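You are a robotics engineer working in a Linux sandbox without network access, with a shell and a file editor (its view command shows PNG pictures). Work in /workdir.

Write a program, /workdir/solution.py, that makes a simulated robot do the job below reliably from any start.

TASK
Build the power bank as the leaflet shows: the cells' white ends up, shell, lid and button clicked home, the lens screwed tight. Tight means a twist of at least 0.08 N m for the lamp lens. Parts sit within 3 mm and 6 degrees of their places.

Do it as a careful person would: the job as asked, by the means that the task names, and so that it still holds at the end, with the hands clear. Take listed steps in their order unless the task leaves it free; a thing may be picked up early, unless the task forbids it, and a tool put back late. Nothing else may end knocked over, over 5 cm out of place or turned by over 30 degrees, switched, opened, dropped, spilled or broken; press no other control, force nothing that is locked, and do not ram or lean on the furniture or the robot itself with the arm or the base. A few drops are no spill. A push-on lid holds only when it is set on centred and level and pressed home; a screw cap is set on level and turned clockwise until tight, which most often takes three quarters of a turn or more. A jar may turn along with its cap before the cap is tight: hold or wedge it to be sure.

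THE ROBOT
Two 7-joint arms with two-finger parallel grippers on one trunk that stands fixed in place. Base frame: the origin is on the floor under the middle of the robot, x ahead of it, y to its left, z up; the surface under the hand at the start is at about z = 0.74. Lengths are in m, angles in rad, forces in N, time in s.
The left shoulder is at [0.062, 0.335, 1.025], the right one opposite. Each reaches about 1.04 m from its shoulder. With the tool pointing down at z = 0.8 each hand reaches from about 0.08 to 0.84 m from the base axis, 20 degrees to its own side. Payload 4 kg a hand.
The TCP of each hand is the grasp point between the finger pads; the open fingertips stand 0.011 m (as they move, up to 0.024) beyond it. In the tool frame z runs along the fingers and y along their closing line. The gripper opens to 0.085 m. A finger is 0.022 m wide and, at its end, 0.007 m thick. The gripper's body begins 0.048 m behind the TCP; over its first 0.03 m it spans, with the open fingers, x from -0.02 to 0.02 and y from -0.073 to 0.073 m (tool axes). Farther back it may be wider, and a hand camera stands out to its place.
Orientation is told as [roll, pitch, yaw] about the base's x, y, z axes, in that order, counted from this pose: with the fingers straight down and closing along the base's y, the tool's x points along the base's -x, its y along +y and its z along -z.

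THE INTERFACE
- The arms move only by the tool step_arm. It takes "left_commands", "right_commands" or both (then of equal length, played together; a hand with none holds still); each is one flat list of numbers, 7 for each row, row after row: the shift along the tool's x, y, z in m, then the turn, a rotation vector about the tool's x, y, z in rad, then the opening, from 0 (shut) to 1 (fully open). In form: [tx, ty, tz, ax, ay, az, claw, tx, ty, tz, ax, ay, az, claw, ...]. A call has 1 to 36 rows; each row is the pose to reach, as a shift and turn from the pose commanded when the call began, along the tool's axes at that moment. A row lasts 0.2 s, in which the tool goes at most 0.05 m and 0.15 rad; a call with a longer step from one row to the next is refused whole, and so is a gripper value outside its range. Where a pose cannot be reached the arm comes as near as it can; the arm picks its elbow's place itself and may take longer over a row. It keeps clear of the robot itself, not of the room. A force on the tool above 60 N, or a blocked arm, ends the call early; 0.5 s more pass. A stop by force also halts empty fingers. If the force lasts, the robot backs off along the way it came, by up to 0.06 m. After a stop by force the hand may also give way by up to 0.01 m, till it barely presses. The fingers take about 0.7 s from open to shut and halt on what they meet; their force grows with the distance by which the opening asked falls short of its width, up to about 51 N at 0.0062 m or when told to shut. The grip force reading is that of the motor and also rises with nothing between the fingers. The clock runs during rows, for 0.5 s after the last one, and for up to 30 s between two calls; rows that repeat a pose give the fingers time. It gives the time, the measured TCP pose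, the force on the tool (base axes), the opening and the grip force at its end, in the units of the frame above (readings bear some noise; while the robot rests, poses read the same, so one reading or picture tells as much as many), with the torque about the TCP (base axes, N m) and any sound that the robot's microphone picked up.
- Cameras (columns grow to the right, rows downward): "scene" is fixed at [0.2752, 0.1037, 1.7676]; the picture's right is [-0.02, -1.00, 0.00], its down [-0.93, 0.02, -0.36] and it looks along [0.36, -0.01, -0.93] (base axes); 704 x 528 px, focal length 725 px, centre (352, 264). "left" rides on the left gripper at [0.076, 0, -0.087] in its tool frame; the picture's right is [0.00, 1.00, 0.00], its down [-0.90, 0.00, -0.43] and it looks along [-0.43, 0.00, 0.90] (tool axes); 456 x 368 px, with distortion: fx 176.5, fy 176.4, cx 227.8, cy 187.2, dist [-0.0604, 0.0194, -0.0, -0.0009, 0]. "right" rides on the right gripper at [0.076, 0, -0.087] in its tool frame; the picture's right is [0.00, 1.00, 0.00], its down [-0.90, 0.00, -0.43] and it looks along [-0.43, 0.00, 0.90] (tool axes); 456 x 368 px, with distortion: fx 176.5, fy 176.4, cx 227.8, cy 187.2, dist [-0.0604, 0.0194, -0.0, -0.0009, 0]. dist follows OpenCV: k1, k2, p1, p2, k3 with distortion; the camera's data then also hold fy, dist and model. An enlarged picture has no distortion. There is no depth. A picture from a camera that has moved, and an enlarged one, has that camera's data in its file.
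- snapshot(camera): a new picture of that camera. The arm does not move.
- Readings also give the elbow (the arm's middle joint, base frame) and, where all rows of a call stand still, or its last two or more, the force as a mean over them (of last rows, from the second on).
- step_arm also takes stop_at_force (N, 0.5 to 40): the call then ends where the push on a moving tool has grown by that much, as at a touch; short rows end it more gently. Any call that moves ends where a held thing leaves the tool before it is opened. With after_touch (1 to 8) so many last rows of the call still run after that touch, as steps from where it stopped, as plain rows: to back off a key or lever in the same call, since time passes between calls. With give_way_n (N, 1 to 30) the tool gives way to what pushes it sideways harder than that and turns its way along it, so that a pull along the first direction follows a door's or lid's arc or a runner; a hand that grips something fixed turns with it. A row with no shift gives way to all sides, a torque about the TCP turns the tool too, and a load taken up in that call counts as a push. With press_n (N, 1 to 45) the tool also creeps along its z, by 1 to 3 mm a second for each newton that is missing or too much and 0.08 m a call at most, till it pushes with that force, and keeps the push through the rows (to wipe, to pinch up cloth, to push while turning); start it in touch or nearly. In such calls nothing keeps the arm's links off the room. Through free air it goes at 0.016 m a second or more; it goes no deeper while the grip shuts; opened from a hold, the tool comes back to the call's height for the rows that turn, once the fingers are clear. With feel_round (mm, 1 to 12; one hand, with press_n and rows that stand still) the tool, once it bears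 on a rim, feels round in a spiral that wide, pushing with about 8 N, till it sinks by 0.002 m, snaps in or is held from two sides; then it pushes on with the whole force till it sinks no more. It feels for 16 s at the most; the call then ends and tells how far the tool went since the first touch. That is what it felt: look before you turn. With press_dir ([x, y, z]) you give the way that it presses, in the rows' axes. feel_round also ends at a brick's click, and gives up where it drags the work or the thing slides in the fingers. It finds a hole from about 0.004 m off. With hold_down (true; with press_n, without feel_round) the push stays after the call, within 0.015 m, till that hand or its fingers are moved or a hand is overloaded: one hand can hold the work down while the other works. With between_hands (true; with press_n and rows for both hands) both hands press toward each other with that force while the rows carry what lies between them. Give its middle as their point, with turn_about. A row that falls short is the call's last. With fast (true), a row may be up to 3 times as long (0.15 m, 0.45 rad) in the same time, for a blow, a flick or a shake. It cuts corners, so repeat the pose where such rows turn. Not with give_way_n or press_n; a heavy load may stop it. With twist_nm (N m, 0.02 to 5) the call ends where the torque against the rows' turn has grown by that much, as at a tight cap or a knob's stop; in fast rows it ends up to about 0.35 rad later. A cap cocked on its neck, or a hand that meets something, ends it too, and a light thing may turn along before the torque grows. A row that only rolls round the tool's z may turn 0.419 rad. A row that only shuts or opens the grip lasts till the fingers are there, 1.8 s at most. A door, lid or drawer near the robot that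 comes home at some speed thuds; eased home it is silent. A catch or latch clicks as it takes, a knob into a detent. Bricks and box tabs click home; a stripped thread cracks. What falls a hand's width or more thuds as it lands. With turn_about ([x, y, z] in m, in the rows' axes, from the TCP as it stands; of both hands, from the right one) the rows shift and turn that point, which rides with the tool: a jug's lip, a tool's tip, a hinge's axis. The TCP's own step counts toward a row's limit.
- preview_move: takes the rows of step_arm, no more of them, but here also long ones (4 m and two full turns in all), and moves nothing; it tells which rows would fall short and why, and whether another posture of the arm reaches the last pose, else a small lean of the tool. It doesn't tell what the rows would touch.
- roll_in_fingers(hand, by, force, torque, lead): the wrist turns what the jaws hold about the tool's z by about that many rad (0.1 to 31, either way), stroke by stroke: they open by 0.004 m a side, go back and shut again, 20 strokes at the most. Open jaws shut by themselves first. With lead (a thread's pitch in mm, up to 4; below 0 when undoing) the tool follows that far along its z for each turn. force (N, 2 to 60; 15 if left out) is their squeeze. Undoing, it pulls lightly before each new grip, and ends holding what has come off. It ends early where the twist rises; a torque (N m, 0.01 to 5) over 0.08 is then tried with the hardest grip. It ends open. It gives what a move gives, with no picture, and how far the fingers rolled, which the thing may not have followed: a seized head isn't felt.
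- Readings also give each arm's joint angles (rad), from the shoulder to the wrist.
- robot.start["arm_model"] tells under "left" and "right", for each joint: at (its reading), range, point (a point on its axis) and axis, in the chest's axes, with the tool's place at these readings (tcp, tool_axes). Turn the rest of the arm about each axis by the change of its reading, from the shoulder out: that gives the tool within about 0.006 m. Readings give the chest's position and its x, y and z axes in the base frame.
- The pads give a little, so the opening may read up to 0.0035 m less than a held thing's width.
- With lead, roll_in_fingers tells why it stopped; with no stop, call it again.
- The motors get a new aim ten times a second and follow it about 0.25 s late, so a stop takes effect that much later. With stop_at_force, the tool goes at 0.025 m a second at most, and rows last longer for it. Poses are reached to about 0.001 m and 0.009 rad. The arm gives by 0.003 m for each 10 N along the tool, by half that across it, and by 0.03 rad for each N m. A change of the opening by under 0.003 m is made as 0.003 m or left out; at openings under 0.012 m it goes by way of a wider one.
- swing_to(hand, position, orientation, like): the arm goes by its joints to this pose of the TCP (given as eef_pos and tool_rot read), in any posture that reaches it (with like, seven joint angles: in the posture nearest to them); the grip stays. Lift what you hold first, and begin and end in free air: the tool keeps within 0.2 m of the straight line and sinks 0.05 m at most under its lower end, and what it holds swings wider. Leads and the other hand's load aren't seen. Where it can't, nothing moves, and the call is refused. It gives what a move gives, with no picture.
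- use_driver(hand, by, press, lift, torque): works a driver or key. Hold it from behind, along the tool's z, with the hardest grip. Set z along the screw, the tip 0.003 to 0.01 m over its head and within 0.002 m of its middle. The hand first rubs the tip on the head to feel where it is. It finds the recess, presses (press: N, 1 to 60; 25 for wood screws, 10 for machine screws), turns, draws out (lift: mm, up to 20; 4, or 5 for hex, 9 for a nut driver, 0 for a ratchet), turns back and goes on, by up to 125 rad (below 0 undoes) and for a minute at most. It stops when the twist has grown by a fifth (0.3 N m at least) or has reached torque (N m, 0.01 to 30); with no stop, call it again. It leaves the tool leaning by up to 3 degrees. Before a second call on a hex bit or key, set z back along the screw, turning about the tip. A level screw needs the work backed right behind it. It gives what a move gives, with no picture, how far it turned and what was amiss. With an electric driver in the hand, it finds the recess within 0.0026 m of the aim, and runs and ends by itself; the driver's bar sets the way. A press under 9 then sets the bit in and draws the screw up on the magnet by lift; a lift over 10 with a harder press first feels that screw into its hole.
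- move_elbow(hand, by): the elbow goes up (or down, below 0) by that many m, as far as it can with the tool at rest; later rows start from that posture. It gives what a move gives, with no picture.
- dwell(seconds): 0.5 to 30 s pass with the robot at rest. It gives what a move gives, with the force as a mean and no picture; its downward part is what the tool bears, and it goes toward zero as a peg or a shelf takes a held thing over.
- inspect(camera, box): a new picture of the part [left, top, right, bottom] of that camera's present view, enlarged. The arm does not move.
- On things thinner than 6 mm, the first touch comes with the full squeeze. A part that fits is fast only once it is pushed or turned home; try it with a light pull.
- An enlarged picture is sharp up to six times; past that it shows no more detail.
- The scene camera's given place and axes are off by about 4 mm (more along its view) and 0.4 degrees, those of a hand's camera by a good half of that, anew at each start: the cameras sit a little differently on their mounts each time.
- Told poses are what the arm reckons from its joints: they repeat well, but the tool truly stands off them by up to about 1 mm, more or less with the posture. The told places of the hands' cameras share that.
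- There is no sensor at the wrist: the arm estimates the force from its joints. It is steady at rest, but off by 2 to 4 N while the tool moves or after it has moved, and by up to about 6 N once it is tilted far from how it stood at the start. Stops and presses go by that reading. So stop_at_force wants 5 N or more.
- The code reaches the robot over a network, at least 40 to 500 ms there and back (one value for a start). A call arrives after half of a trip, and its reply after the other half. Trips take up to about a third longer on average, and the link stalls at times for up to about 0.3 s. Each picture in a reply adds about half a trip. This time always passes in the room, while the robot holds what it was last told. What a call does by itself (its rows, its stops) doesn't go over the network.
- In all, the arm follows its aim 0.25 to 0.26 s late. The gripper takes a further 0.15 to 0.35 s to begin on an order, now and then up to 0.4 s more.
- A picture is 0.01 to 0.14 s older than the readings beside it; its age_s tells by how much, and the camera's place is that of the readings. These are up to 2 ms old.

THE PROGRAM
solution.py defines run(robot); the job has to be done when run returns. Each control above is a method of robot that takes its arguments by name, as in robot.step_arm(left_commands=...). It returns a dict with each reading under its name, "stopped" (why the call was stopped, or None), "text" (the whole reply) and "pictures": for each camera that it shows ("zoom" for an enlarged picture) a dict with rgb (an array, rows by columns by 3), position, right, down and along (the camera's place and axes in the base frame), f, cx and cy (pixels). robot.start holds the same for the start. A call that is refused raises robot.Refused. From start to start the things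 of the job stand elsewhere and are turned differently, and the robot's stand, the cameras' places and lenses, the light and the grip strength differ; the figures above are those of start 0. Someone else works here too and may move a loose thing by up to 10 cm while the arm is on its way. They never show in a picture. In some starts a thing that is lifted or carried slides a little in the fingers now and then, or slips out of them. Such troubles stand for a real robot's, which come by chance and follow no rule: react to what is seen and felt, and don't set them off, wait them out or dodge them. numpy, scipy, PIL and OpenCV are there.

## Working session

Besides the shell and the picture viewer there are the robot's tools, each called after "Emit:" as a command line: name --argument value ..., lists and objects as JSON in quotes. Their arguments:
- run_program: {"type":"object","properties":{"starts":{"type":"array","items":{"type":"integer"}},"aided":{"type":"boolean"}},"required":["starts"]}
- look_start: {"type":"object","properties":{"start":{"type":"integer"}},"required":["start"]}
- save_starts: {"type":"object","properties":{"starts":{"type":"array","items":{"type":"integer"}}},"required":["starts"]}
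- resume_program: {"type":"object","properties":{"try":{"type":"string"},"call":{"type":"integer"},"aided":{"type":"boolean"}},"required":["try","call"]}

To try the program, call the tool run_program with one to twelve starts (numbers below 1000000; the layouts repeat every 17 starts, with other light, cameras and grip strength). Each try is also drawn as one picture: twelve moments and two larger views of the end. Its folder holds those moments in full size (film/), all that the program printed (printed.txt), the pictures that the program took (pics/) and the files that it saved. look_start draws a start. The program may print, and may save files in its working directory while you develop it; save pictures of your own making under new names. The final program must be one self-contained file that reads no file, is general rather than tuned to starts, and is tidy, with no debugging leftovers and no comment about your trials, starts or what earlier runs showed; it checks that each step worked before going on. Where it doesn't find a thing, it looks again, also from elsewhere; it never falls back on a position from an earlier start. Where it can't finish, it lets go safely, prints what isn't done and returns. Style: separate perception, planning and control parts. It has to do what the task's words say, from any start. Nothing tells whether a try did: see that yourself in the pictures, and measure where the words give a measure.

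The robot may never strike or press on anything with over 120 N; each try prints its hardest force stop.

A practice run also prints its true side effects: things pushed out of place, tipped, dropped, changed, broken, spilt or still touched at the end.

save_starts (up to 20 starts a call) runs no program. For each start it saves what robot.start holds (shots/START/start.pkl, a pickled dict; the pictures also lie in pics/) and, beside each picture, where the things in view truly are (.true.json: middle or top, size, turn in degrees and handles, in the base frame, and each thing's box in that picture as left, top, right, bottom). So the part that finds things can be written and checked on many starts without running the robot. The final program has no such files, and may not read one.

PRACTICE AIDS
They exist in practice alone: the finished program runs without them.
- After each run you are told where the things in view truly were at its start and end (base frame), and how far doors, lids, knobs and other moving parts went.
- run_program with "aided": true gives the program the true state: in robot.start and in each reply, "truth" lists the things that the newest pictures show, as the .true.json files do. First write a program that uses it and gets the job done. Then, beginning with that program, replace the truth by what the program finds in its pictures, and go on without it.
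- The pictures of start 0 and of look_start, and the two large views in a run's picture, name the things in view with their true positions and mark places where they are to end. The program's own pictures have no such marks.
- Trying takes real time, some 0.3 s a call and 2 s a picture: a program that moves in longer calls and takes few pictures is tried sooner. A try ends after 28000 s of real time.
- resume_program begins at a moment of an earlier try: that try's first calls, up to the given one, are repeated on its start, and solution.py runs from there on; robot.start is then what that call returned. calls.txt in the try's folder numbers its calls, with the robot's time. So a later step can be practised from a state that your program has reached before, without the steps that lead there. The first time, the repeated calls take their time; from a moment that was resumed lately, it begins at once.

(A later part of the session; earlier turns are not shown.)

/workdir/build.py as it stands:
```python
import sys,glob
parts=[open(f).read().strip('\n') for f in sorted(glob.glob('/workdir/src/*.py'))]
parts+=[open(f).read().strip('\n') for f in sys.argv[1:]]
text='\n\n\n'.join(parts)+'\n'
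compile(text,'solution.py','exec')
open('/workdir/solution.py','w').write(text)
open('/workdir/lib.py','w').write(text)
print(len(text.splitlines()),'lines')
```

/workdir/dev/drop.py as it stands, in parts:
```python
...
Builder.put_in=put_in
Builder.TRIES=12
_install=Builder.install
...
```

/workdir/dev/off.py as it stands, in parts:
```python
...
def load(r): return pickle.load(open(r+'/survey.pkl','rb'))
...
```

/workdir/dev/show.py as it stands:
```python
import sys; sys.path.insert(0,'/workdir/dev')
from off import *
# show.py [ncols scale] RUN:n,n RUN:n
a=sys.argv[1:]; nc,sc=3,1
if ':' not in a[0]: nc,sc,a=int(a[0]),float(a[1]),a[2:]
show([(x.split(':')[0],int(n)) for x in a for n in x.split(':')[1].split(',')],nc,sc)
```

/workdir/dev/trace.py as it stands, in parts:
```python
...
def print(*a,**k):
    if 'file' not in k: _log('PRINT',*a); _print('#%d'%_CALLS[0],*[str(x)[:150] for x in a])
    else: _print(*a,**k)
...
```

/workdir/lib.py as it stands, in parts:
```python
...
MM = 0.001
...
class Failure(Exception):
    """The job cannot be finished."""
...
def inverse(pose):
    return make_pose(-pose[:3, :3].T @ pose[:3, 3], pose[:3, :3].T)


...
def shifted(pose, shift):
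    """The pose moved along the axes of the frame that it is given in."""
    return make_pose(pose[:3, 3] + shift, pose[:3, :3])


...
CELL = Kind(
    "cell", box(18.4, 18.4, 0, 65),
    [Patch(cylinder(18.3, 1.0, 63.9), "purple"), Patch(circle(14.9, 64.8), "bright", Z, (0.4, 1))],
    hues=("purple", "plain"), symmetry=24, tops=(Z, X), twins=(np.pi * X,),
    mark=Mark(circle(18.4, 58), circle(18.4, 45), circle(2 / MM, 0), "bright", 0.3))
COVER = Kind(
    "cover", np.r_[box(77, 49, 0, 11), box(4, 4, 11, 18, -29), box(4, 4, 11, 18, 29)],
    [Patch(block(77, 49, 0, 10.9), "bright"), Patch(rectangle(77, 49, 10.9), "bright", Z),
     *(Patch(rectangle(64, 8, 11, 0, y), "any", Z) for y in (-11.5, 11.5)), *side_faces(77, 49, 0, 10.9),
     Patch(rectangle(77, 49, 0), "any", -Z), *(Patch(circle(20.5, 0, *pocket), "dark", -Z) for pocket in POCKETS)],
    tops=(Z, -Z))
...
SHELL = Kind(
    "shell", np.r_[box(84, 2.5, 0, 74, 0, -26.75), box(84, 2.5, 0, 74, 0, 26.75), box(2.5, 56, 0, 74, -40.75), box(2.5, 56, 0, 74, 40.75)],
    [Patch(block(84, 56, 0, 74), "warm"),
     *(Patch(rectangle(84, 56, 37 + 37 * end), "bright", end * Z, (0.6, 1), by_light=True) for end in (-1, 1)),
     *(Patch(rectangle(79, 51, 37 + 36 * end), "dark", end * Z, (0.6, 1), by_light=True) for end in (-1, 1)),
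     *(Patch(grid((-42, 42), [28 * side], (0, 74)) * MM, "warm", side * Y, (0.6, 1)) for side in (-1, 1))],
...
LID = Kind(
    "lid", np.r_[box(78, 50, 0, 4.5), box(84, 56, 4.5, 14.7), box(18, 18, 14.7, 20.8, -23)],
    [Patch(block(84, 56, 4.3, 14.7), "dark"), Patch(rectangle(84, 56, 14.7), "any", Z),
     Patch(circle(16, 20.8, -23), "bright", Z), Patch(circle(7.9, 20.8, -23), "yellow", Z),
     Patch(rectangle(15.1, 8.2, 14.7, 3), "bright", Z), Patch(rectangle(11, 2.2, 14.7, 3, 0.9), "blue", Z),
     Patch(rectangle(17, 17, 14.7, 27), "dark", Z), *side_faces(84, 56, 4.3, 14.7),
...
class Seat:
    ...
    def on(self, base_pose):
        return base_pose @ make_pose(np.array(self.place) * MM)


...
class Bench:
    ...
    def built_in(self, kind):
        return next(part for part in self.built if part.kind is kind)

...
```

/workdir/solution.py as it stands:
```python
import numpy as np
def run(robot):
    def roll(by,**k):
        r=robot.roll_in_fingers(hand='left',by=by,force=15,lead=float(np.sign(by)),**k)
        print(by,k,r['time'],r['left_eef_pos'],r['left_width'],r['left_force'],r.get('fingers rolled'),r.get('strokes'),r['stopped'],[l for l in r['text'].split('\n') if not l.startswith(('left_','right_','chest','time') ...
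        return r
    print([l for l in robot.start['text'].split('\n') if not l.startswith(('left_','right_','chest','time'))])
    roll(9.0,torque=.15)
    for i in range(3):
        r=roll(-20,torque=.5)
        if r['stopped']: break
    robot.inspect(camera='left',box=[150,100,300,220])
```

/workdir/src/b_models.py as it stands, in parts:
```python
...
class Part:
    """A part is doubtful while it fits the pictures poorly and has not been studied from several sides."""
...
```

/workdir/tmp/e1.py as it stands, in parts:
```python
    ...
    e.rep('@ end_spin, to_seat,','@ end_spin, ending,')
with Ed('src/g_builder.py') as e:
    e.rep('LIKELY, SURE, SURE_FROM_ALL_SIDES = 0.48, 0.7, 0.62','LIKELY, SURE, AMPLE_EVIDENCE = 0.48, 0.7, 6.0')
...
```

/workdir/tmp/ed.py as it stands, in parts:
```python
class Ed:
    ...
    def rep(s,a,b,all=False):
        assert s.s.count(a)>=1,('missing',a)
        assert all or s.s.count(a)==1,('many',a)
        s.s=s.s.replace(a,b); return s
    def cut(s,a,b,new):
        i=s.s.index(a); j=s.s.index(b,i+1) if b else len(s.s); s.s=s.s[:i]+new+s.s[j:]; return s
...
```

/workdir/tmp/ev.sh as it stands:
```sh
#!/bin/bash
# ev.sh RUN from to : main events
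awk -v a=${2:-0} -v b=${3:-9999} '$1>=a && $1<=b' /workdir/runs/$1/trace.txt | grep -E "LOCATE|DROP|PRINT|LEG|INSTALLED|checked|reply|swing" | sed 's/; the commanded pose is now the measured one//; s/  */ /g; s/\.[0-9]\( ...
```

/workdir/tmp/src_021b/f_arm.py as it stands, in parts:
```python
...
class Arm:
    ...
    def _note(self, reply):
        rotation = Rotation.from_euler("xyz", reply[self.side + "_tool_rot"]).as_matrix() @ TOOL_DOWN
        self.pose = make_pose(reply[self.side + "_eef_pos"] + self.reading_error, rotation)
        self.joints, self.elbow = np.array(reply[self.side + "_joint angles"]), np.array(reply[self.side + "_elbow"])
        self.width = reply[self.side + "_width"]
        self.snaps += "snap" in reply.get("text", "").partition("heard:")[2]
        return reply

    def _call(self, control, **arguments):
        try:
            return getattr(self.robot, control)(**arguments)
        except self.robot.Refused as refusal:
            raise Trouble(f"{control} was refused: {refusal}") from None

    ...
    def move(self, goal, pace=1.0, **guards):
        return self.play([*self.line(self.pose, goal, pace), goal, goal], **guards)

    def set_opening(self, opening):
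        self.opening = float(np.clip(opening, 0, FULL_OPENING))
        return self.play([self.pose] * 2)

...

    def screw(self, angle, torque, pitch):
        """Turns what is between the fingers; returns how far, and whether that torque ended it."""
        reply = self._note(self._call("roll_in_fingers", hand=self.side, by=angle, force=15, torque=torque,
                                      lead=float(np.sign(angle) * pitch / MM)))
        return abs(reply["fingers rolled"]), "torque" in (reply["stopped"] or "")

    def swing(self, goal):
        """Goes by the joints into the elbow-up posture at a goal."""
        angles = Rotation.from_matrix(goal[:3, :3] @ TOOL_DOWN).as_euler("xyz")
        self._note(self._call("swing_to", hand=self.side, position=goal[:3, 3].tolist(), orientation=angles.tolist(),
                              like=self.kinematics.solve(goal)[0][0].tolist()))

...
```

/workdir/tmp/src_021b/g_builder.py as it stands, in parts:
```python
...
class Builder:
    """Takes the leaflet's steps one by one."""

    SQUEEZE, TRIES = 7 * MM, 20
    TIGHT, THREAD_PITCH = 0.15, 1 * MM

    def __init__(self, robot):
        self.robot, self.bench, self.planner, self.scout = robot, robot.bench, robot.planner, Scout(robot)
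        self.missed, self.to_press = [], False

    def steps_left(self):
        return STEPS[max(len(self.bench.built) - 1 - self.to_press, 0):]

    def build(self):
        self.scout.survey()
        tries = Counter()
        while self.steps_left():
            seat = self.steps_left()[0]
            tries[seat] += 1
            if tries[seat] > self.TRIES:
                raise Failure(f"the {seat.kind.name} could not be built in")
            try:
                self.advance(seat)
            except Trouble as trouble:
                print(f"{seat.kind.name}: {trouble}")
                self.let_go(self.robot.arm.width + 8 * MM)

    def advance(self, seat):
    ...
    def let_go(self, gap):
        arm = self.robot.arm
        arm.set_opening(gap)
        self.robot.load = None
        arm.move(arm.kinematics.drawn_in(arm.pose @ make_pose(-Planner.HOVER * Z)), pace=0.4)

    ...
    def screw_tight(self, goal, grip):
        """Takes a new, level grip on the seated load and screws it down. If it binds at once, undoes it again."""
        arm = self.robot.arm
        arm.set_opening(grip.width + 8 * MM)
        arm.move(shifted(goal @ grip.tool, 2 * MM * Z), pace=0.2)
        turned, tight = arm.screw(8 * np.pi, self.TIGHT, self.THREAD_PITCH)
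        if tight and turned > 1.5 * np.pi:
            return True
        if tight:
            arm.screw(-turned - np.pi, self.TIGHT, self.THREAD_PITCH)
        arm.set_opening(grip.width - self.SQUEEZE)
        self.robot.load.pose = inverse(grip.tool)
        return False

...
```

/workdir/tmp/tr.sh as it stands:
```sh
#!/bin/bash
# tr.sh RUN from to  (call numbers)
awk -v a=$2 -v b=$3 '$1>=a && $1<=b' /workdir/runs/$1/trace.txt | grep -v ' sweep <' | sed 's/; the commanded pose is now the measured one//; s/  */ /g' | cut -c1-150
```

```bash
cd /workdir/tmp && python3 - <<'E'
from ed import Ed
with Ed('src/f_arm.py') as e:
    e.cut('    def screw(self, angle, torque, pitch):','    def swing(self, goal):','''    def screw(self, angle, torque, pitch):
        """Turns what is between the fingers by up to an angle; returns how far, and why it stopped sooner if it did."""
        turned, way, stopped = 0.0, float(np.sign(angle)), None
        while turned < abs(angle) - 0.1 and not stopped:
            reply = self._note(self._call("roll_in_fingers", hand=self.side, by=angle - way * turned, force=15,
                                          torque=torque, lead=way * pitch / MM))
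            turned, stopped = turned + max(abs(reply["fingers rolled"]), 0.1), reply["stopped"]
        return turned, stopped or ""

''')
with Ed('src/g_builder.py') as e:
    e.cut('        """Takes a new, level grip on the seated load and screws it down.','        arm.set_opening(grip.width - self.SQUEEZE)\n        self.robot.load.pose = inverse(grip.tool)','''        """Takes a new, level grip on the seated load and screws it down. If it binds early or never, undoes it again."""
        arm = self.robot.arm
        arm.set_opening(grip.width + 8 * MM)
        arm.move(shifted(goal @ grip.tool, 2 * MM * Z), pace=0.2)
        turned, stopped = arm.screw(self.MOST_TURN, self.TIGHT, self.THREAD_PITCH)
        if "torque" in stopped and turned > 2 * np.pi:
            return True
        if "come off" not in arm.screw(-self.MOST_TURN, 2 * self.TIGHT, self.THREAD_PITCH)[1]:
            self.let_go(grip.width + 8 * MM)
            raise Failure("the lens is stuck on its thread")
''')
    e.rep('''    SQUEEZE, TRIES = 7 * MM, 20
    TIGHT, THREAD_PITCH = 0.15, 1 * MM''','''    SQUEEZE, PATIENCE = 7 * MM, 30
    TIGHT, THREAD_PITCH, MOST_TURN = 0.15, 1 * MM, 30.0''')
    e.rep('''        tries = Counter()
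        while self.steps_left():
            seat = self.steps_left()[0]
            tries[seat] += 1
            if tries[seat] > self.TRIES:''','''        effort = Counter()
        while self.steps_left():
            seat = self.steps_left()[0]
            effort[seat] += 1
            if effort[seat] > self.PATIENCE:''')
    e.rep('''                print(f"{seat.kind.name}: {trouble}")
                self.let_go(''','''                print(f"{seat.kind.name}: {trouble}")
                effort[seat] += 2
                self.let_go(''')
E
cd .. && python3 - <<'E'
s=open('dev/drop.py').read()
s=s[:s.index('Builder.TRIES=12')]+'''_advance=Builder.advance; _CNT=Counter()
def advance(self,seat):
    _CNT[seat]+=1
    if _CNT[seat]>11:
        print('FAILED',seat.kind.name); self.missed=[]
        if seat.kind in (CELL,COVER,SHELL,LID): raise Failure('gave up')
        self.bench.built.append(Part(seat.kind,seat.on(self.bench.built_in(seat.base).pose))); self.to_press=False; return
    return _advance(self,seat)
Builder.advance=advance
Builder.PATIENCE=100
'''
open('dev/drop.py','w').write(s)
E
python3 build.py dev/trace.py dev/drop.py; bash tmp/ev.sh 022_start62 | grep -v swing | head -60
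```

```text
2169 lines
 38 60 LEG shell [730 33 775] t90 right w2 45>45 standing [ 608. -131 774. ] c0 1.0s
 55 98 LEG cell [580 108 778] t0 left w18 0>0 standing [559. 108 778] c2 15.5s
 61 125 LEG cell [580 108 778] t0 left w18 0>0 seating c0 0.5s
 80 160 INSTALLED cell
 80 160 LEG cell [632 146 778] t0 left w18 0>0 standing [609 168 778] c2 12.4s
 84 176 LEG cell [632 146 778] t0 left w18 0>0 seating c0 0.4s
 103 215 INSTALLED cell
 103 215 LEG cell [747 152 778] t0 left w18 15>15 standing [709 168. 778] c2 10.0s
 120 256 LEG cell [709 168. 778] t0 left w18 0>0 seating c0 0.2s
 139 295 INSTALLED cell
 142 301 LEG cell [617 300 778] t0 left w18 0>0 seating c0 0.2s
 161 343 INSTALLED cell
 165 354 LEG cell [552 353 778] t0 left w18 0>0 seating c0 0.3s
 184 395 INSTALLED cell
 197 437 LEG cell [470 -73 749. ] t90 right w18 0>0 standing [558 -11 755] c4 3.5s
 215 478 LEG cell [558 -11 755] t90 left w18 45>45 standing [558 -11 778] c2 2.8s
 235 528 LEG cell [558 -11 778] t0 left w18 0>0 seating c0 0.3s
 254 568 INSTALLED cell
 254 568 LEG cover [742 288 756] t0 left w49 0>0 seating c0 0.2s
 273 603 INSTALLED cover
 273 603 LEG board [733 -79 758] t0 right w16 15>15 standing [559 228 751] c2 1.5s
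 292 644 LEG board [559 228 751] t0 left w16 0>0 seating c0 0.2s
 313 690 INSTALLED board
 313 690 LEG shell [ 608. -131 774. ] t90 right w74 0>0 standing [ 608. -131 774. ] c5 2.0s
 332 741 LEG shell [ 608. -131 774. ] t90 left w2 45>45 standing [608 -71 783. ] c2 1.8s
 351 792 LEG shell [608 -71 783. ] t0 left w56 0>0 seating c0 0.2s
 372 842 reply step_arm ['heard: snap']
 374 847 INSTALLED shell
 374 847 LEG lid [ 786 -251 756. ] t7 right w56 13>15 standing [608 -71 756] c2 1.4s
 394 893 LEG lid [608 -71 756] t0 left w56 0>0 seating c0 0.2s
 415 935 INSTALLED lid
 421 948 reply step_arm ['heard: snap']
 423 953 LEG lens [ 796 -179 755] t0 right w28 15>15 standing [608 -71 755] c2 1.8s
 442 993 LEG lens [608 -71 755] t0 left w28 0>0 seating c0 0.2s
 463 1092 reply roll_in_fingers the twist at the wrist rose to the torque asked for []
 465 1096 INSTALLED lens
 477 1122 LEG button [ 493 -250 746] t90 right w14 0>0 standing [ 557 -191 753. ] c4 1.9s
 494 1160 LEG button [ 557 -191 753. ] t90 right w14 45>45 standing [ 558. -131 753] c2 1.8s
 513 1204 LEG button [ 558. -131 753] t0 left w14 0>0 seating c0 0.2s
 534 1254 INSTALLED button
 539 1265 reply step_arm ['heard: snap']
```

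Emit:
run_program --starts '[64,65,66]' --aided true

```text
start 64: the program ran to its end; ended at 2265 s after 1027 calls; force stops 0; side effects: none; picture: runs/024_start64/film.png
truly, at the start (base frame, m): lithium cell middle [0.491, 0.112, 0.778], turned -79.0 degrees; lithium cell middle [0.487, 0.338, 0.778], turned -4.0 degrees; lithium cell middle [0.499, 0.282, 0.778], turned -32.0 degrees; lithium cell middle [0.739, -0.026, 0.778], turned -148.0 degrees; lithium cell middle [0.68, 0.131, 0.778], turned 11.0 degrees; lithium cell middle [0.646, 0.361, 0.778], turned -17.0 degrees; contact cover middle [0.629, 0.228, 0.755], turned 167.0 degrees; charging board middle [0.685, -0.08, 0.759], turned -90.0 degrees; power bank shell middle [0.565, -0.085, 0.783], turned -94.0 degrees; power bank lid middle [0.704, -0.23, 0.756], turned -98.0 degrees; power button middle [0.433, -0.196, 0.747], turned 24.0 degrees; lamp lens middle [0.582, -0.239, 0.755], turned 85.0 degrees; cell holder middle [0.595, 0.08, 0.756], turned -90.0 degrees; green work mat middle [0.61, 0.08, 0.747], turned -90.0 degrees; power bank leaflet middle [0.883, 0.133, 0.873], turned -91.0 degrees
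truly, at the end (base frame, m): lithium cell middle [0.585, 0.08, 0.783], turned -50.0 degrees; lithium cell middle [0.585, 0.104, 0.783], turned -48.0 degrees; lithium cell middle [0.607, 0.056, 0.783], turned -107.0 degrees; lithium cell middle [0.607, 0.08, 0.783], turned -3.0 degrees; lithium cell middle [0.608, 0.104, 0.783], turned -106.0 degrees; contact cover middle [0.596, 0.08, 0.818], turned -90.0 degrees; charging board middle [0.596, 0.08, 0.825], turned -91.0 degrees; power bank shell middle [0.596, 0.08, 0.795], turned 90.0 degrees; power bank lid middle [0.596, 0.08, 0.838], turned -90.0 degrees; power button middle [0.596, 0.053, 0.844], turned 180.0 degrees; lamp lens middle [0.567, -0.214, 0.755], turned -133.0 degrees; mini computer middle [0.492, 0.697, 0.774], turned -90.0 degrees
#209 cover: thrown
#333 board: thrown
#422 shell: thrown
#517 lid: thrown
#673 lens: thrown
#903 FAILED lens
#916 button: thrown
calls 1027 sim 2265 cpu 492 elbow-wall 0.19

start 65: the program ran to its end; ended at 3357 s after 1339 calls; force stops 0; side effects: none; picture: runs/024_start65/film.png
truly, at the start (base frame, m): lithium cell middle [0.552, -0.006, 0.778], turned -75.0 degrees; lithium cell middle [0.527, 0.423, 0.778], turned 75.0 degrees; lithium cell middle [0.592, 0.279, 0.778], turned 23.0 degrees; lithium cell middle [0.769, 0.194, 0.778], turned -159.0 degrees; lithium cell middle [0.71, 0.212, 0.778], turned 3.0 degrees; lithium cell middle [0.683, 0.447, 0.778], turned 127.0 degrees; contact cover middle [0.702, 0.301, 0.755], turned 154.0 degrees; charging board middle [0.735, -0.03, 0.759], turned -90.0 degrees; power bank shell middle [0.645, 0.009, 0.774], turned 40.0 degrees; power bank lid middle [0.653, -0.203, 0.756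], turned -170.0 degrees; power button middle [0.511, -0.176, 0.753], turned 51.0 degrees; lamp lens middle [0.781, -0.152, 0.755], turned 78.0 degrees; cell holder middle [0.645, 0.13, 0.756], turned -90.0 degrees; green work mat middle [0.66, 0.13, 0.747], turned -90.0 degrees
truly, at the end (base frame, m): lithium cell middle [0.634, 0.131, 0.783], turned -45.0 degrees; lithium cell middle [0.657, 0.154, 0.783], turned -30.0 degrees; lithium cell middle [0.657, 0.13, 0.783], turned 20.0 degrees; lithium cell middle [0.634, 0.154, 0.783], turned -158.0 degrees; lithium cell middle [0.634, 0.106, 0.783], turned 62.0 degrees; contact cover middle [0.645, 0.13, 0.818], turned 89.0 degrees; power bank shell middle [0.645, 0.13, 0.795], turned -91.0 degrees; power bank lid middle [0.645, 0.13, 0.838], turned -91.0 degrees; power button middle [0.645, 0.103, 0.844], turned 179.0 degrees; lamp lens middle [0.646, 0.153, 0.852], turned 72.0 degrees; white plug middle [0.427, 0.719, 0.751], turned -90.0 degrees; mini computer middle [0.542, 0.747, 0.774], turned -90.0 degrees; white lead middle [0.333, 0.765, 0.749]; white plug middle [0.427, 0.811, 0.751], turned -90.0 degrees
#189 cover: thrown
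#305 board: the fingers met something on their way to the board
#313 board: the fingers met something on their way to the board
#321 board: the fingers met something on their way to the board
#329 board: the fingers met something on their way to the board
#364 board: thrown
#466 shell: thrown
#559 lid: thrown
#639 lens: thrown
#789 lens: there is no way to take it
#874 lens: there is no way to take it
#959 lens: there is no way to take it
#1140 button: thrown
calls 1339 sim 3357 cpu 1170 elbow-wall 0.15

start 66: the program ran to its end; ended at 2485 s after 1071 calls; force stops 0; side effects: none; picture: runs/024_start66/film.png
truly, at the start (base frame, m): lithium cell middle [0.537, 0.335, 0.778], turned 72.0 degrees; lithium cell middle [0.49, 0.164, 0.778], turned -136.0 degrees; lithium cell middle [0.491, 0.093, 0.778], turned 50.0 degrees; lithium cell middle [0.686, -0.029, 0.778], turned -48.0 degrees; lithium cell middle [0.638, 0.101, 0.778], turned -133.0 degrees; lithium cell middle [0.738, 0.278, 0.778], turned 12.0 degrees; contact cover middle [0.677, 0.245, 0.755], turned 76.0 degrees; charging board middle [0.685, -0.13, 0.759], turned -90.0 degrees; power bank shell middle [0.576, -0.147, 0.774], turned -140.0 degrees; power bank lid middle [0.697, -0.309, 0.755], turned 154.0 degrees; power button middle [0.469, -0.193, 0.753], turned -161.0 degrees; lamp lens middle [0.584, -0.266, 0.755], turned -24.0 degrees; cell holder middle [0.595, 0.03, 0.756], turned -90.0 degrees; green work mat middle [0.61, 0.03, 0.747], turned -90.0 degrees
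truly, at the end (base frame, m): lithium cell middle [0.607, 0.054, 0.783], turned -18.0 degrees; lithium cell middle [0.607, 0.03, 0.783], turned -150.0 degrees; lithium cell middle [0.584, 0.006, 0.783], turned 50.0 degrees; lithium cell middle [0.584, 0.054, 0.783], turned -148.0 degrees; lithium cell middle [0.585, 0.03, 0.783], turned 12.0 degrees; contact cover middle [0.596, 0.03, 0.818], turned 90.0 degrees; charging board middle [0.596, 0.03, 0.825], turned -90.0 degrees; power bank shell middle [0.564, -0.223, 0.783], turned 110.0 degrees; power bank lid middle [0.697, -0.309, 0.755], turned 154.0 degrees; power button middle [0.469, -0.193, 0.753], turned -161.0 degrees; lamp lens middle [0.589, -0.288, 0.755], turned -30.0 degrees; mini computer middle [0.492, 0.647, 0.774], turned -90.0 degrees; white plug middle [0.377, 0.619, 0.751], turned -90.0 degrees; white plug middle [0.377, 0.711, 0.751], turned -90.0 degrees; white lead middle [0.284, 0.665, 0.749]
#189 cover: thrown
#284 board: thrown
#360 shell: thrown
#766 shell: the fingers did not get hold of the shell
#914 shell: the fingers did not get hold of the shell
#954 shell: the fingers did not get hold of the shell
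#1069 FAILED shell
#1069 Stopped: gave up. Not done: shell, lid, lens, button.
calls 1071 sim 2485 cpu 610 elbow-wall 0.19
```

```bash
cd /workdir && bash tmp/ev.sh 024_start64 200 905 | grep -v swing | cut -c1-125
```

```text
 209 394 DROP cover edge [622 85. 843]
 209 394 PRINT cover: thrown
 228 431 LOCATE cover <67> <68> <69> cover [684 96 755] t164 s0.68 e327 err[ 0 -0 0] tilt 163 31s
 228 431 LEG cover [684 96 755] t164 right w49 34>58 tipping [395 289 778] c7 2.4s
 234 476 checked cover [683 96. 756] t164 err[-0 -1. 1] tilt 163 
 265 538 LOCATE cover <75> <76> <77> cover [396 289 779] t90 s0.76 e225 err[ 0 -0 1] tilt 90 12s
 265 538 LEG cover [396 289 779] t90 left w49 30>58 tipping [610 229 758] c0 3.1s
 269 562 checked cover [396 289 778] t90 err[ 0 -0 0] tilt 90 
 298 618 LOCATE cover <83> <84> <85> cover [611. 230. 756.] t0 s0.99 e227 err[0. 0. 1.] tilt 0 15s
 298 618 LEG cover [611. 230. 756.] t0 left w49 0>0 seating c0 0.2s
 301 637 checked cover [610 230 755] t0 err[-0 0 0] tilt 0 
 317 663 INSTALLED cover
 317 663 LEG board [685 -80 758] t0 right w16 0>0 seating c0 0.2s
 332 691 DROP board edge [570 132 846]
 333 691 PRINT board: thrown
 353 728 LOCATE board <97> <98> <99> board [588 184 751] t177 s0.91 e99 err[-0 -0 0] tilt 180 26s
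 353 728 LEG board [588 184 751] t177 left w42 60>58 tipping [610 289 779] c5 1.9s
 356 761 checked board [589. 184 750] t180 err[ 0. -0 -0] tilt 180 
 384 814 LOCATE board <105> <106> <107> board [592. 270 751] t0 s0.88 e159 err[ 1. -0 0] tilt 0 28s
 384 814 LEG board [592. 270 751] t0 left w16 0>0 seating c0 0.2s
 387 849 checked board [591 270 751] t1 err[ 0 -0 0] tilt 0 
 403 874 INSTALLED board
 407 886 LEG shell [565 -85 783] t0 left w56 0>0 seating c0 0.2s
 421 910 DROP shell edge [561 44 860]
 422 910 PRINT shell: thrown
 439 942 LOCATE shell <120> <121> <122> shell [519 100. 788] t90 s0.95 e66 err[ 0 -0. 0] tilt 90 18s
 439 942 LEG shell [519 100. 788] t90 left w74 60>30 standing [560 289 774. ] c6 1.6s
 443 969 checked shell [519 99 788] t90 err[ 0 -0 0] tilt 90 
 458 995 LEG shell [560 289 774. ] t90 right w2 45>45 standing [560 289 783. ] c2 1.8s
 477 1041 LEG shell [560 289 783. ] t0 left w56 0>0 seating c0 0.2s
 500 1092 reply step_arm ['heard: snap']
 502 1096 INSTALLED shell
 502 1096 LEG lid [ 704 -230 757. ] t0 right w56 0>0 seating c0 0.2s
 517 1126 DROP lid edge [571 62 857]
 517 1126 PRINT lid: thrown
 533 1154 LOCATE lid <140> <141> <142> lid [498 67 754. ] t173 s0.71 e258 err[-2 0 -1. ] tilt 174 53s
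 533 1154 LEG lid [498 67 754. ] t173 left w56 53>58 tipping [610 349 785] c5 2.2s
 539 1204 checked lid [500 66 753] t172 err[-0 -0 -1] tilt 174 
 540 1204 LEG lid [500 66 753] t172 left w56 23>58 tipping [ 560 -130 787] c9 1.3s
 544 1216 checked lid [500 71. 752. ] t171 err[-0 4. -3. ] tilt 174 
 545 1216 LEG lid [500 71. 752. ] t171 left w56 24>58 tipping [ 560 -130 787] c9 1.3s
 548 1222 checked lid [501 71 752] t171 err[ 0 4 -2] tilt 174 
 579 1275 LOCATE lid <154> <155> <156> lid [ 544 -165 754] t173 s0.74 e258 err[ 0 0 -0] tilt 174 20s
 579 1275 LEG lid [ 544 -165 754] t173 left w56 53>58 tipping [560 289 785] c5 1.1s
 584 1313 checked lid [ 544 -165 754. ] t174 err[ 0 0 -1. ] tilt 174 
 612 1367 LOCATE lid <162> <163> <164> lid [538 267 757] t0 s0.91 e260 err[ 0 -0 1] tilt 0 28s
 612 1367 LEG lid [538 267 757] t0 left w56 0>0 seating c0 0.2s
 615 1402 checked lid [538 267 756] t0 err[ 0 -0 0] tilt 0 
 631 1429 INSTALLED lid
 637 1440 reply step_arm ['heard: snap']
 639 1444 LEG lens [ 582 -239 756] t4 right w28 4>0 standing [ 560 -130 755] c2 1.9s
 658 1480 LEG lens [ 560 -130 755] t0 left w28 0>0 seating c0 0.2s
 671 1508 reply step_arm ['heard: thud']
 673 1512 DROP lens edge [586 118 867]
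 673 1512 PRINT lens: thrown
 692 1544 LOCATE lens <180> <181> <182> lens [567 256 756] t174 s0.80 e90 err[ 0 -0 1] tilt 174 6s
 692 1544 LEG lens [567 256 756] t174 left w28 40>58 tipping [ 610 -190 761] c6 1.1s
 695 1557 checked lens [567 257 755] t174 err[0 0 0] tilt 174 
 726 1613 LOCATE lens <190> <191> <192> lens [ 601 -209 756] t175 s0.73 e90 err[ 0 -0 1] tilt 174 6s
 726 1613 LEG lens [ 601 -209 756] t175 right w28 50>58 tipping [ 560 -190 761] c6 0.8s
 730 1629 checked lens [ 606. -220. 755] t2 err[ 5. -11. 0] tilt 174 doubt 
 741 1647 LOCATE lens <195> <196> <197> lens [ 601. -209 756] t175 s0.71 e92 err[ 0. -0 1] tilt 174 6s
 741 1647 LEG lens [ 601. -209 756] t175 right w28 50>58 tipping [ 560 -190 761] c6 0.6s
 745 1663 checked lens [ 600. -206 756] t174 err[-1. 2 1] tilt 174 
 756 1685 reply step_arm stopped in row 12 (right hand): the force on the tool changed by as much as was asked; the commanded
 774 1716 LOCATE lens <203> <204> <205> lens [ 572 -210 756] t170 s0.74 e90 err[ 0 -0 1] tilt 174 5s
 774 1716 LEG lens [ 572 -210 756] t170 right w28 37>58 tipping [ 560 -190 761] c6 0.8s
 777 1727 checked lens [ 573 -211. 756] t174 err[ 1 -1. 1] tilt 174 
 807 1780 LOCATE lens <213> <214> <215> lens [ 572 -209 756] t175 s0.72 e90 err[0 0 1] tilt 174 6s
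 807 1780 LEG lens [ 572 -209 756] t175 right w28 50>58 tipping [ 560 -190 761] c6 1.0s
 811 1796 checked lens [ 569 -204 757] t174 err[-2 5 2] tilt 174 
 812 1796 LEG lens [ 569 -204 757] t174 right w28 51>58 tipping [ 560 -190 761] c6 0.6s
 815 1801 checked lens [ 570 -203 757] t174 err[-1 6 2] tilt 174 
 826 1822 reply step_arm stopped in row 11 (right hand): the force on the tool changed by as much as was asked; the commanded
 827 1824 reply step_arm stopped in row 5 (right hand): the force on the tool changed by as much as was asked; the commanded 
 845 1855 LOCATE lens <223> <224> <225> lens [ 572. -210 755] t174 s0.70 e90 err[0. 0 0] tilt 174 6s
 845 1855 LEG lens [ 572. -210 755] t174 right w28 50>58 tipping [ 560 -190 761] c6 1.1s
 849 1872 checked lens [ 568 -207 756] t174 err[-3 3 1] tilt 174 
 850 1872 LEG lens [ 568 -207 756] t174 right w28 51>58 tipping [ 560 -190 761] c6 1.0s
 853 1877 checked lens [ 568 -205 757] t174 err[-3 5 2] tilt 174 
 864 1898 reply step_arm stopped in row 11 (right hand): the force on the tool changed by as much as was asked; the commanded
 865 1900 reply step_arm stopped in row 4 (right hand): the force on the tool changed by as much as was asked; the commanded 
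 866 1902 reply step_arm stopped in row 4 (right hand): the force on the tool changed by as much as was asked; the commanded 
 885 1939 LOCATE lens <233> <234> <235> lens [ 568 -210 756. ] t175 s0.72 e90 err[ 0 -0 1. ] tilt 174 6s
 885 1939 LEG lens [ 568 -210 756. ] t175 right w28 50>58 tipping [ 560 -190 761] c6 0.9s
 889 1956 checked lens [ 566 -208. 756] t174 err[-1 2. 1] tilt 174 
 903 1983 PRINT FAILED lens
 903 1983 LEG button [ 432 -196 747] t0 right w14 0>0 seating c0 0.2s
```

```bash
cd /workdir && bash tmp/ev.sh 024_start66 355 1100 | grep -v swing | cut -c1-125
```

```text
 356 797 DROP shell tilt [ 558. -180 793]
 360 802 PRINT shell: thrown
 379 832 LOCATE shell <105> <106> <107> shell [ 581 -216 792] t90 s0.52 e145 err[7 2 9] tilt 0 14s
 390 870 LOCATE shell <108> <109> <110> shell [ 577 -208 811] t97 s0.29 e79 err[ 3 10 28] tilt 0 21s
 401 916 LOCATE shell <111> <112> <113> 25s
 412 965 LOCATE shell <114> <115> <116> shell [ 581 -216 792] t90 s0.47 e136 err[7 2 9] tilt 0 18s
 477 1096 LEG shell [ 581 -216 792] t90 right w74 0>0 standing [ 558. -180 774. ] c5 1.9s
 480 1104 checked shell [ 570 -215 789] t90 err[-3 3 6] tilt 0 doubt 
 491 1123 LOCATE shell <148> <149> <150> shell [ 565 -222 791] t91 s0.55 e137 err[-8 -3 8] tilt 0 17s
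 555 1253 LEG shell [ 565 -222 791] t89 right w74 1>0 standing [ 558. -180 774. ] c5 2.2s
 559 1264 checked shell [ 573 -200 771. ] t90 err[ -0 18 -12. ] tilt 0 doubt 
 561 1264 checked shell [ 573 -200 770] t90 err[ -0 18 -12] tilt 0 doubt 
 575 1294 LOCATE shell <185> <186> <187> shell [ 564 -222 792] t90 s0.50 e143 err[-9 -3 9] tilt 0 17s
 586 1335 LOCATE shell <188> <189> <190> shell [ 581 -216 792] t90 s0.53 e138 err[7 2 9] tilt 0 17s
 650 1464 LEG shell [ 581 -216 792] t90 right w74 0>0 standing [ 558. -180 774. ] c5 2.4s
 653 1472 checked shell [ 570 -215 789] t90 err[-3 3 6] tilt 0 doubt 
 664 1492 LOCATE shell <221> <222> <223> shell [ 564 -222 792. ] t90 s0.53 e137 err[-9 -3 9. ] tilt 0 18s
 728 1622 LEG shell [ 564 -222 792. ] t90 right w74 0>0 standing [ 558. -180 774. ] c5 2.4s
 732 1634 checked shell [ 563 -202 769] t90 err[-10 16 -13] tilt 0 doubt 
 734 1634 checked shell [ 563 -202 770] t90 err[-10 16 -12] tilt 0 doubt 
 747 1662 LOCATE shell <257> <258> <259> shell [ 565 -222 792] t90 s0.51 e143 err[-8 -3 9] tilt 0 18s
 758 1703 LOCATE shell <260> <261> <262> shell [ 564 -222 792. ] t90 s0.61 e142 err[-9 -3 9. ] tilt 0 18s
 758 1703 LEG shell [ 564 -222 792. ] t90 right w74 0>0 standing [ 558. -180 774. ] c5 2.2s
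 761 1727 checked shell [ 565. -223 792] t90 err[-9. -4 9] tilt 0 
 766 1736 PRINT shell: the fingers did not get hold of the shell
 788 1774 LOCATE shell <273> <274> <275> shell [ 578 -217 791] t90 s0.53 e144 err[8 3 8] tilt 0 17s
 799 1815 LOCATE shell <276> <277> <278> shell [ 562. -223 792] t90 s0.54 e131 err[-8. -2 9] tilt 0 19s
 810 1857 LOCATE shell <279> <280> <281> shell [ 561 -223 792] t89 s0.54 e137 err[-8 -2 9] tilt 0 14s
 875 1984 LEG shell [ 561 -223 792] t89 right w74 1>0 standing [ 558. -180 774. ] c5 2.2s
 879 1995 checked shell [ 569 -201 771. ] t90 err[ -0 19 -12. ] tilt 0 doubt 
 881 1995 checked shell [ 560 -204 770] t90 err[ -9 16 -12] tilt 0 doubt 
 895 2025 LOCATE shell <317> <318> <319> shell [ 561 -223 792. ] t89 s0.50 e142 err[-8 -2 9. ] tilt 0 17s
 906 2066 LOCATE shell <320> <321> <322> shell [ 561 -224. 792] t91 s0.61 e141 err[-8 -3. 9] tilt 0 17s
 906 2066 LEG shell [ 561 -224. 792] t91 right w74 1>0 standing [ 558. -180 774. ] c5 2.3s
 909 2089 checked shell [ 561 -224 792] t90 err[-8 -3 9] tilt 0 
 914 2097 PRINT shell: the fingers did not get hold of the shell
 935 2133 LOCATE shell <332> <333> <334> shell [ 558 -224 792. ] t90 s0.53 e137 err[-8 -2 9. ] tilt 0 19s
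 946 2176 LOCATE shell <335> <336> <337> shell [ 558 -224 792] t90 s0.61 e146 err[-8 -2 9] tilt 0 16s
 946 2176 LEG shell [ 558 -224 792] t90 right w74 1>0 standing [ 558. -180 774. ] c5 2.3s
 949 2198 checked shell [ 558 -225. 792] t90 err[-8 -3. 9] tilt 0 
 954 2207 PRINT shell: the fingers did not get hold of the shell
 974 2242 LOCATE shell <346> <347> <348> shell [ 555 -225 792. ] t90 s0.55 e137 err[-8 -2 9. ] tilt 0 18s
 985 2284 LOCATE shell <349> <350> <351> shell [ 555 -225 791] t90 s0.53 e131 err[-8 -2 8] tilt 0 21s
 996 2328 LOCATE shell <352> <353> <354> shell [ 555 -225 792] t90 s0.54 e137 err[-8 -2 9] tilt 0 17s
1061 2458 LEG shell [ 555 -225 792] t90 right w74 1>0 standing [ 558. -180 774. ] c5 1.7s
1065 2469 checked shell [ 563 -203 771] t90 err[ -0 19 -11] tilt 0 doubt 
1067 2469 checked shell [ 563 -203 770] t90 err[ -0 19 -12] tilt 0 doubt 
1069 2469 PRINT FAILED shell
1069 2469 PRINT Stopped: gave up. Not done: shell, lid, lens, button.
```

```bash
cd /workdir && python3 build.py >/dev/null && bash tmp/tr.sh 024_start66 360 380; python3 dev/show.py 3 1 024_start66:104,105,106,107,148,149
```

```text
 360 802 built <99> cover s0.78 e97 [ 0.8 -0.7 -0. -0.2 0.2 -0.2] err[-0.5 -0.4 -0. ] tilt 0
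 360 802 PRINT shell: thrown
 366 810 identify <101> shell [ 571.1 -214.9 788. ] t90 s0.46 err[-2.9 4.1 5. ] tilt 0
 367 810 identify <102> lens [ 567.2 -216.5 755.5] t0 s0.22 2
 368 810 identify <103> cell [ 660.3 -118.6 755.2] t90 s0.09 2
 369 810 identify <104> cell [ 661.2 -151.8 755.2] t90 s0.12 2
 379 832 LOCATE shell <105> <106> <107> shell [ 581.6 -216.5 792.1] t90 s0.52 e145 err[7.6 2.5 9.1] tilt 0 14s
```

View /workdir/tmp/a.png

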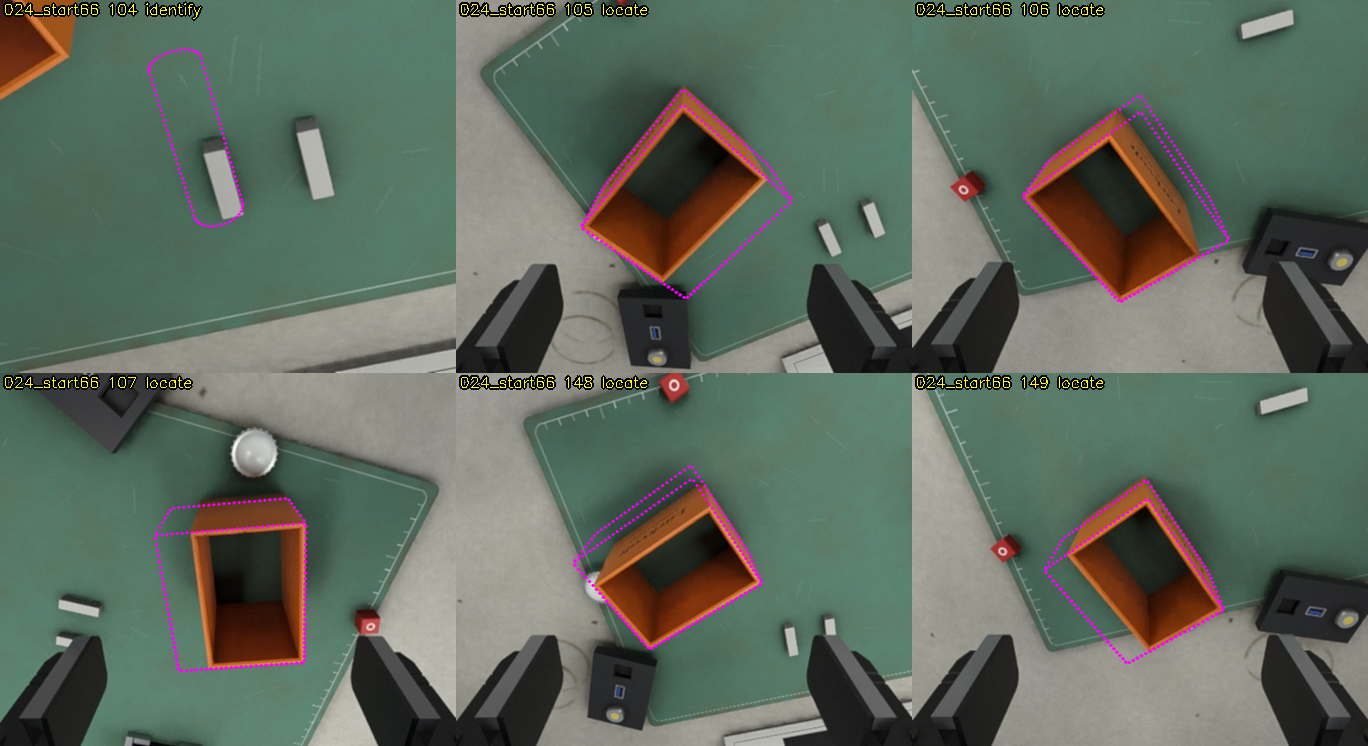

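```bash
cd /workdir && bash tmp/tr.sh 024_start65 292 350 | cut -c1-140; bash tmp/ev.sh 024_start65 635 1130 | grep -v swing | cut -c1-125
```

```text
 292 720 held <90> cover s0.95 [-0. -0. 0.1] [-0.3 -0.1 0.1] err[-0.4 0. -0.3] tilt 0
 294 725 feel True l left [ 0.4 -0.5 3.1] F [0.1 1.3 6. ] w48.7 q [ 0.2 0.9 -0.2 1.1 0.2 1.1 1.1]
 297 730 built <91> cover s0.95 e95 [0.1 0.2 0.2 0. 0.2 0.2] err[-0.4 -0.3 0.2] tilt 0
 297 730 INSTALLED cover
 297 730 LEG board [734.4 -32. 751.4] t0 right w16 30>30 standing [559. 280. 751.3] c2.6 1.4s
 299 738 swing left [-0.4 0.3 -0. 1.6 0. 1.3 1.9]
 302 744 identify <92> board [734.6 -30.2 758.3] t0 s0.87 err[-0.4 -0.2 -0.7] tilt 0
 305 752 feel False r left [ 0.9 -1.6 3.5] F [-1.2 -2.7 6. ] w27.7 q [ 0.2 1.2 -0.2 0.7 -0.3 1.1 1.5]
 305 752 PRINT board: the fingers met something on their way to the board
 307 756 LEG board [734.5 -30.2 753.8] t3 right w16 27>30 standing [559. 280. 751.3] c2.6 1.4s
 310 762 identify <94> board [734.8 -29.9 758.3] t0 s0.86 err[-0.2 0.1 -0.7] tilt 0
 313 769 feel False r left [ 1.7 -0.8 3.1] F [-3.2 -0.8 4.1] w27.7 q [ 0.2 1.3 -0.2 0.6 -0.3 1.2 1.5]
 313 769 PRINT board: the fingers met something on their way to the board
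 315 774 LEG board [734.6 -30.1 754.5] t3 right w16 27>30 standing [559. 280. 751.3] c2.6 1.4s
 318 779 identify <96> board [734.9 -29.7 757.5] t2 s0.90 err[-0.1 -0.7 -1.5] tilt 0
 321 786 feel False r left [ 0.7 -0.7 2.6] F [-1. -1.2 4.1] w27.7 q [ 0.2 1.3 -0.2 0.7 -0.3 1.1 1.5]
 321 786 PRINT board: the fingers met something on their way to the board
 323 791 LEG board [734.9 -29.9 754.8] t3 right w16 27>30 standing [559. 280. 751.3] c2.6 1.0s
 326 796 identify <98> board [734.8 -29.7 758.2] t0 s0.90 err[-0.2 -0.7 -0.8] tilt 0
 329 803 feel False r left [ 1.1 -1.4 2.8] F [-2.6 0.2 3.3] w27.7 q [ 0.2 1.3 -0.2 0.7 -0.3 1.1 1.5]
 329 803 PRINT board: the fingers met something on their way to the board
 331 808 LEG board [734.7 -29.8 754.9] t3 right w16 27>30 standing [559. 280. 751.3] c2.6 1.1s
 334 813 identify <100> board [734.7 -29.7 758.3] t0 s0.85 err[-0.3 -0.7 -0.7] tilt 0
 337 820 feel True r left [ 0.4 -0.4 2.4] F [-2.4 0.5 4.2] w27.7 q [ 0.1 1.3 -0.2 0.7 -0.3 1.1 1.5]
 339 824 took w16.0
 343 830 held <103> board s0.91 [ 0.4 -0. -0.2] [-0.1 1.9 0.5] err[-0.4 0.1 0.3] tilt 2
 345 838 feel True r left [0.7 0. 2.3] F [-0.7 1.6 2.6] w16.0 q [ 1.3 1.2 0.9 1. -0.7 0.8 -0.2]
 348 844 LEG board [559. 280. 751.3] t0 left w16 0>0 seating c0.0 0.4s
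 350 853 swing right [ 0.1 0.2 0. 1.6 -0. 1.3 1.5]
 637 1558 reply step_arm ['heard: thud']
 639 1561 DROP lens edge [681 110 868]
 639 1561 PRINT lens: thrown
 662 1609 LOCATE lens <181> <182> <183> lens [508. -7 783] t92 s0.35 e80 err[-307. -156 29] tilt 22 6s
 673 1642 LOCATE lens <184> <185> <186> lens [647 147 861] t124 s0.24 e48 err[-167 -1 107] tilt 22 17s
 684 1686 LOCATE lens <187> <188> <189> lens [642 145 858] t84 s0.34 e50 err[-172 -3 104] tilt 22 38s
 695 1742 LOCATE lens <190> <191> <192> 2s
 706 1771 LOCATE lens <193> <194> <195> lens [503 435 751] t100 s0.35 e100 err[-311 286 -2] tilt 22 5s
 766 1899 NO LEG
 789 1948 PRINT lens: there is no way to take it
 851 2081 NO LEG
 874 2129 PRINT lens: there is no way to take it
 936 2262 NO LEG
 959 2312 PRINT lens: there is no way to take it
1021 2447 LEG lens [816 149 753] t11 left w28 19>30 tipping [658 -80 755] c1 2.5s
1058 2530 LOCATE lens <335> <336> <337> lens [658 -77. 755] t1 s0.84 e95 err[-1 -0. 0] tilt 0 6s
1058 2530 LEG lens [658 -77. 755] t1 right w28 1>0 standing [608 -20. 755] c2 1.5s
1061 2545 checked lens [659 -77 755] t1 err[-0 -0 0] tilt 0 
1078 2578 LEG lens [608 -20. 755] t0 left w28 0>0 seating c0 0.2s
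1100 2683 reply roll_in_fingers the twist at the wrist rose to the torque asked for []
1102 2687 INSTALLED lens
1102 2687 LEG button [ 506 -179 747] t0 right w14 0>0 standing [558 -80. 753] c2 1.7s
1108 2699 LEG button [ 510 -176. 753] t0 right w14 0>0 standing [558 -80. 753] c2 1.9s
1125 2735 LEG button [558 -80. 753] t0 left w14 0>0 seating c0 0.2s
```

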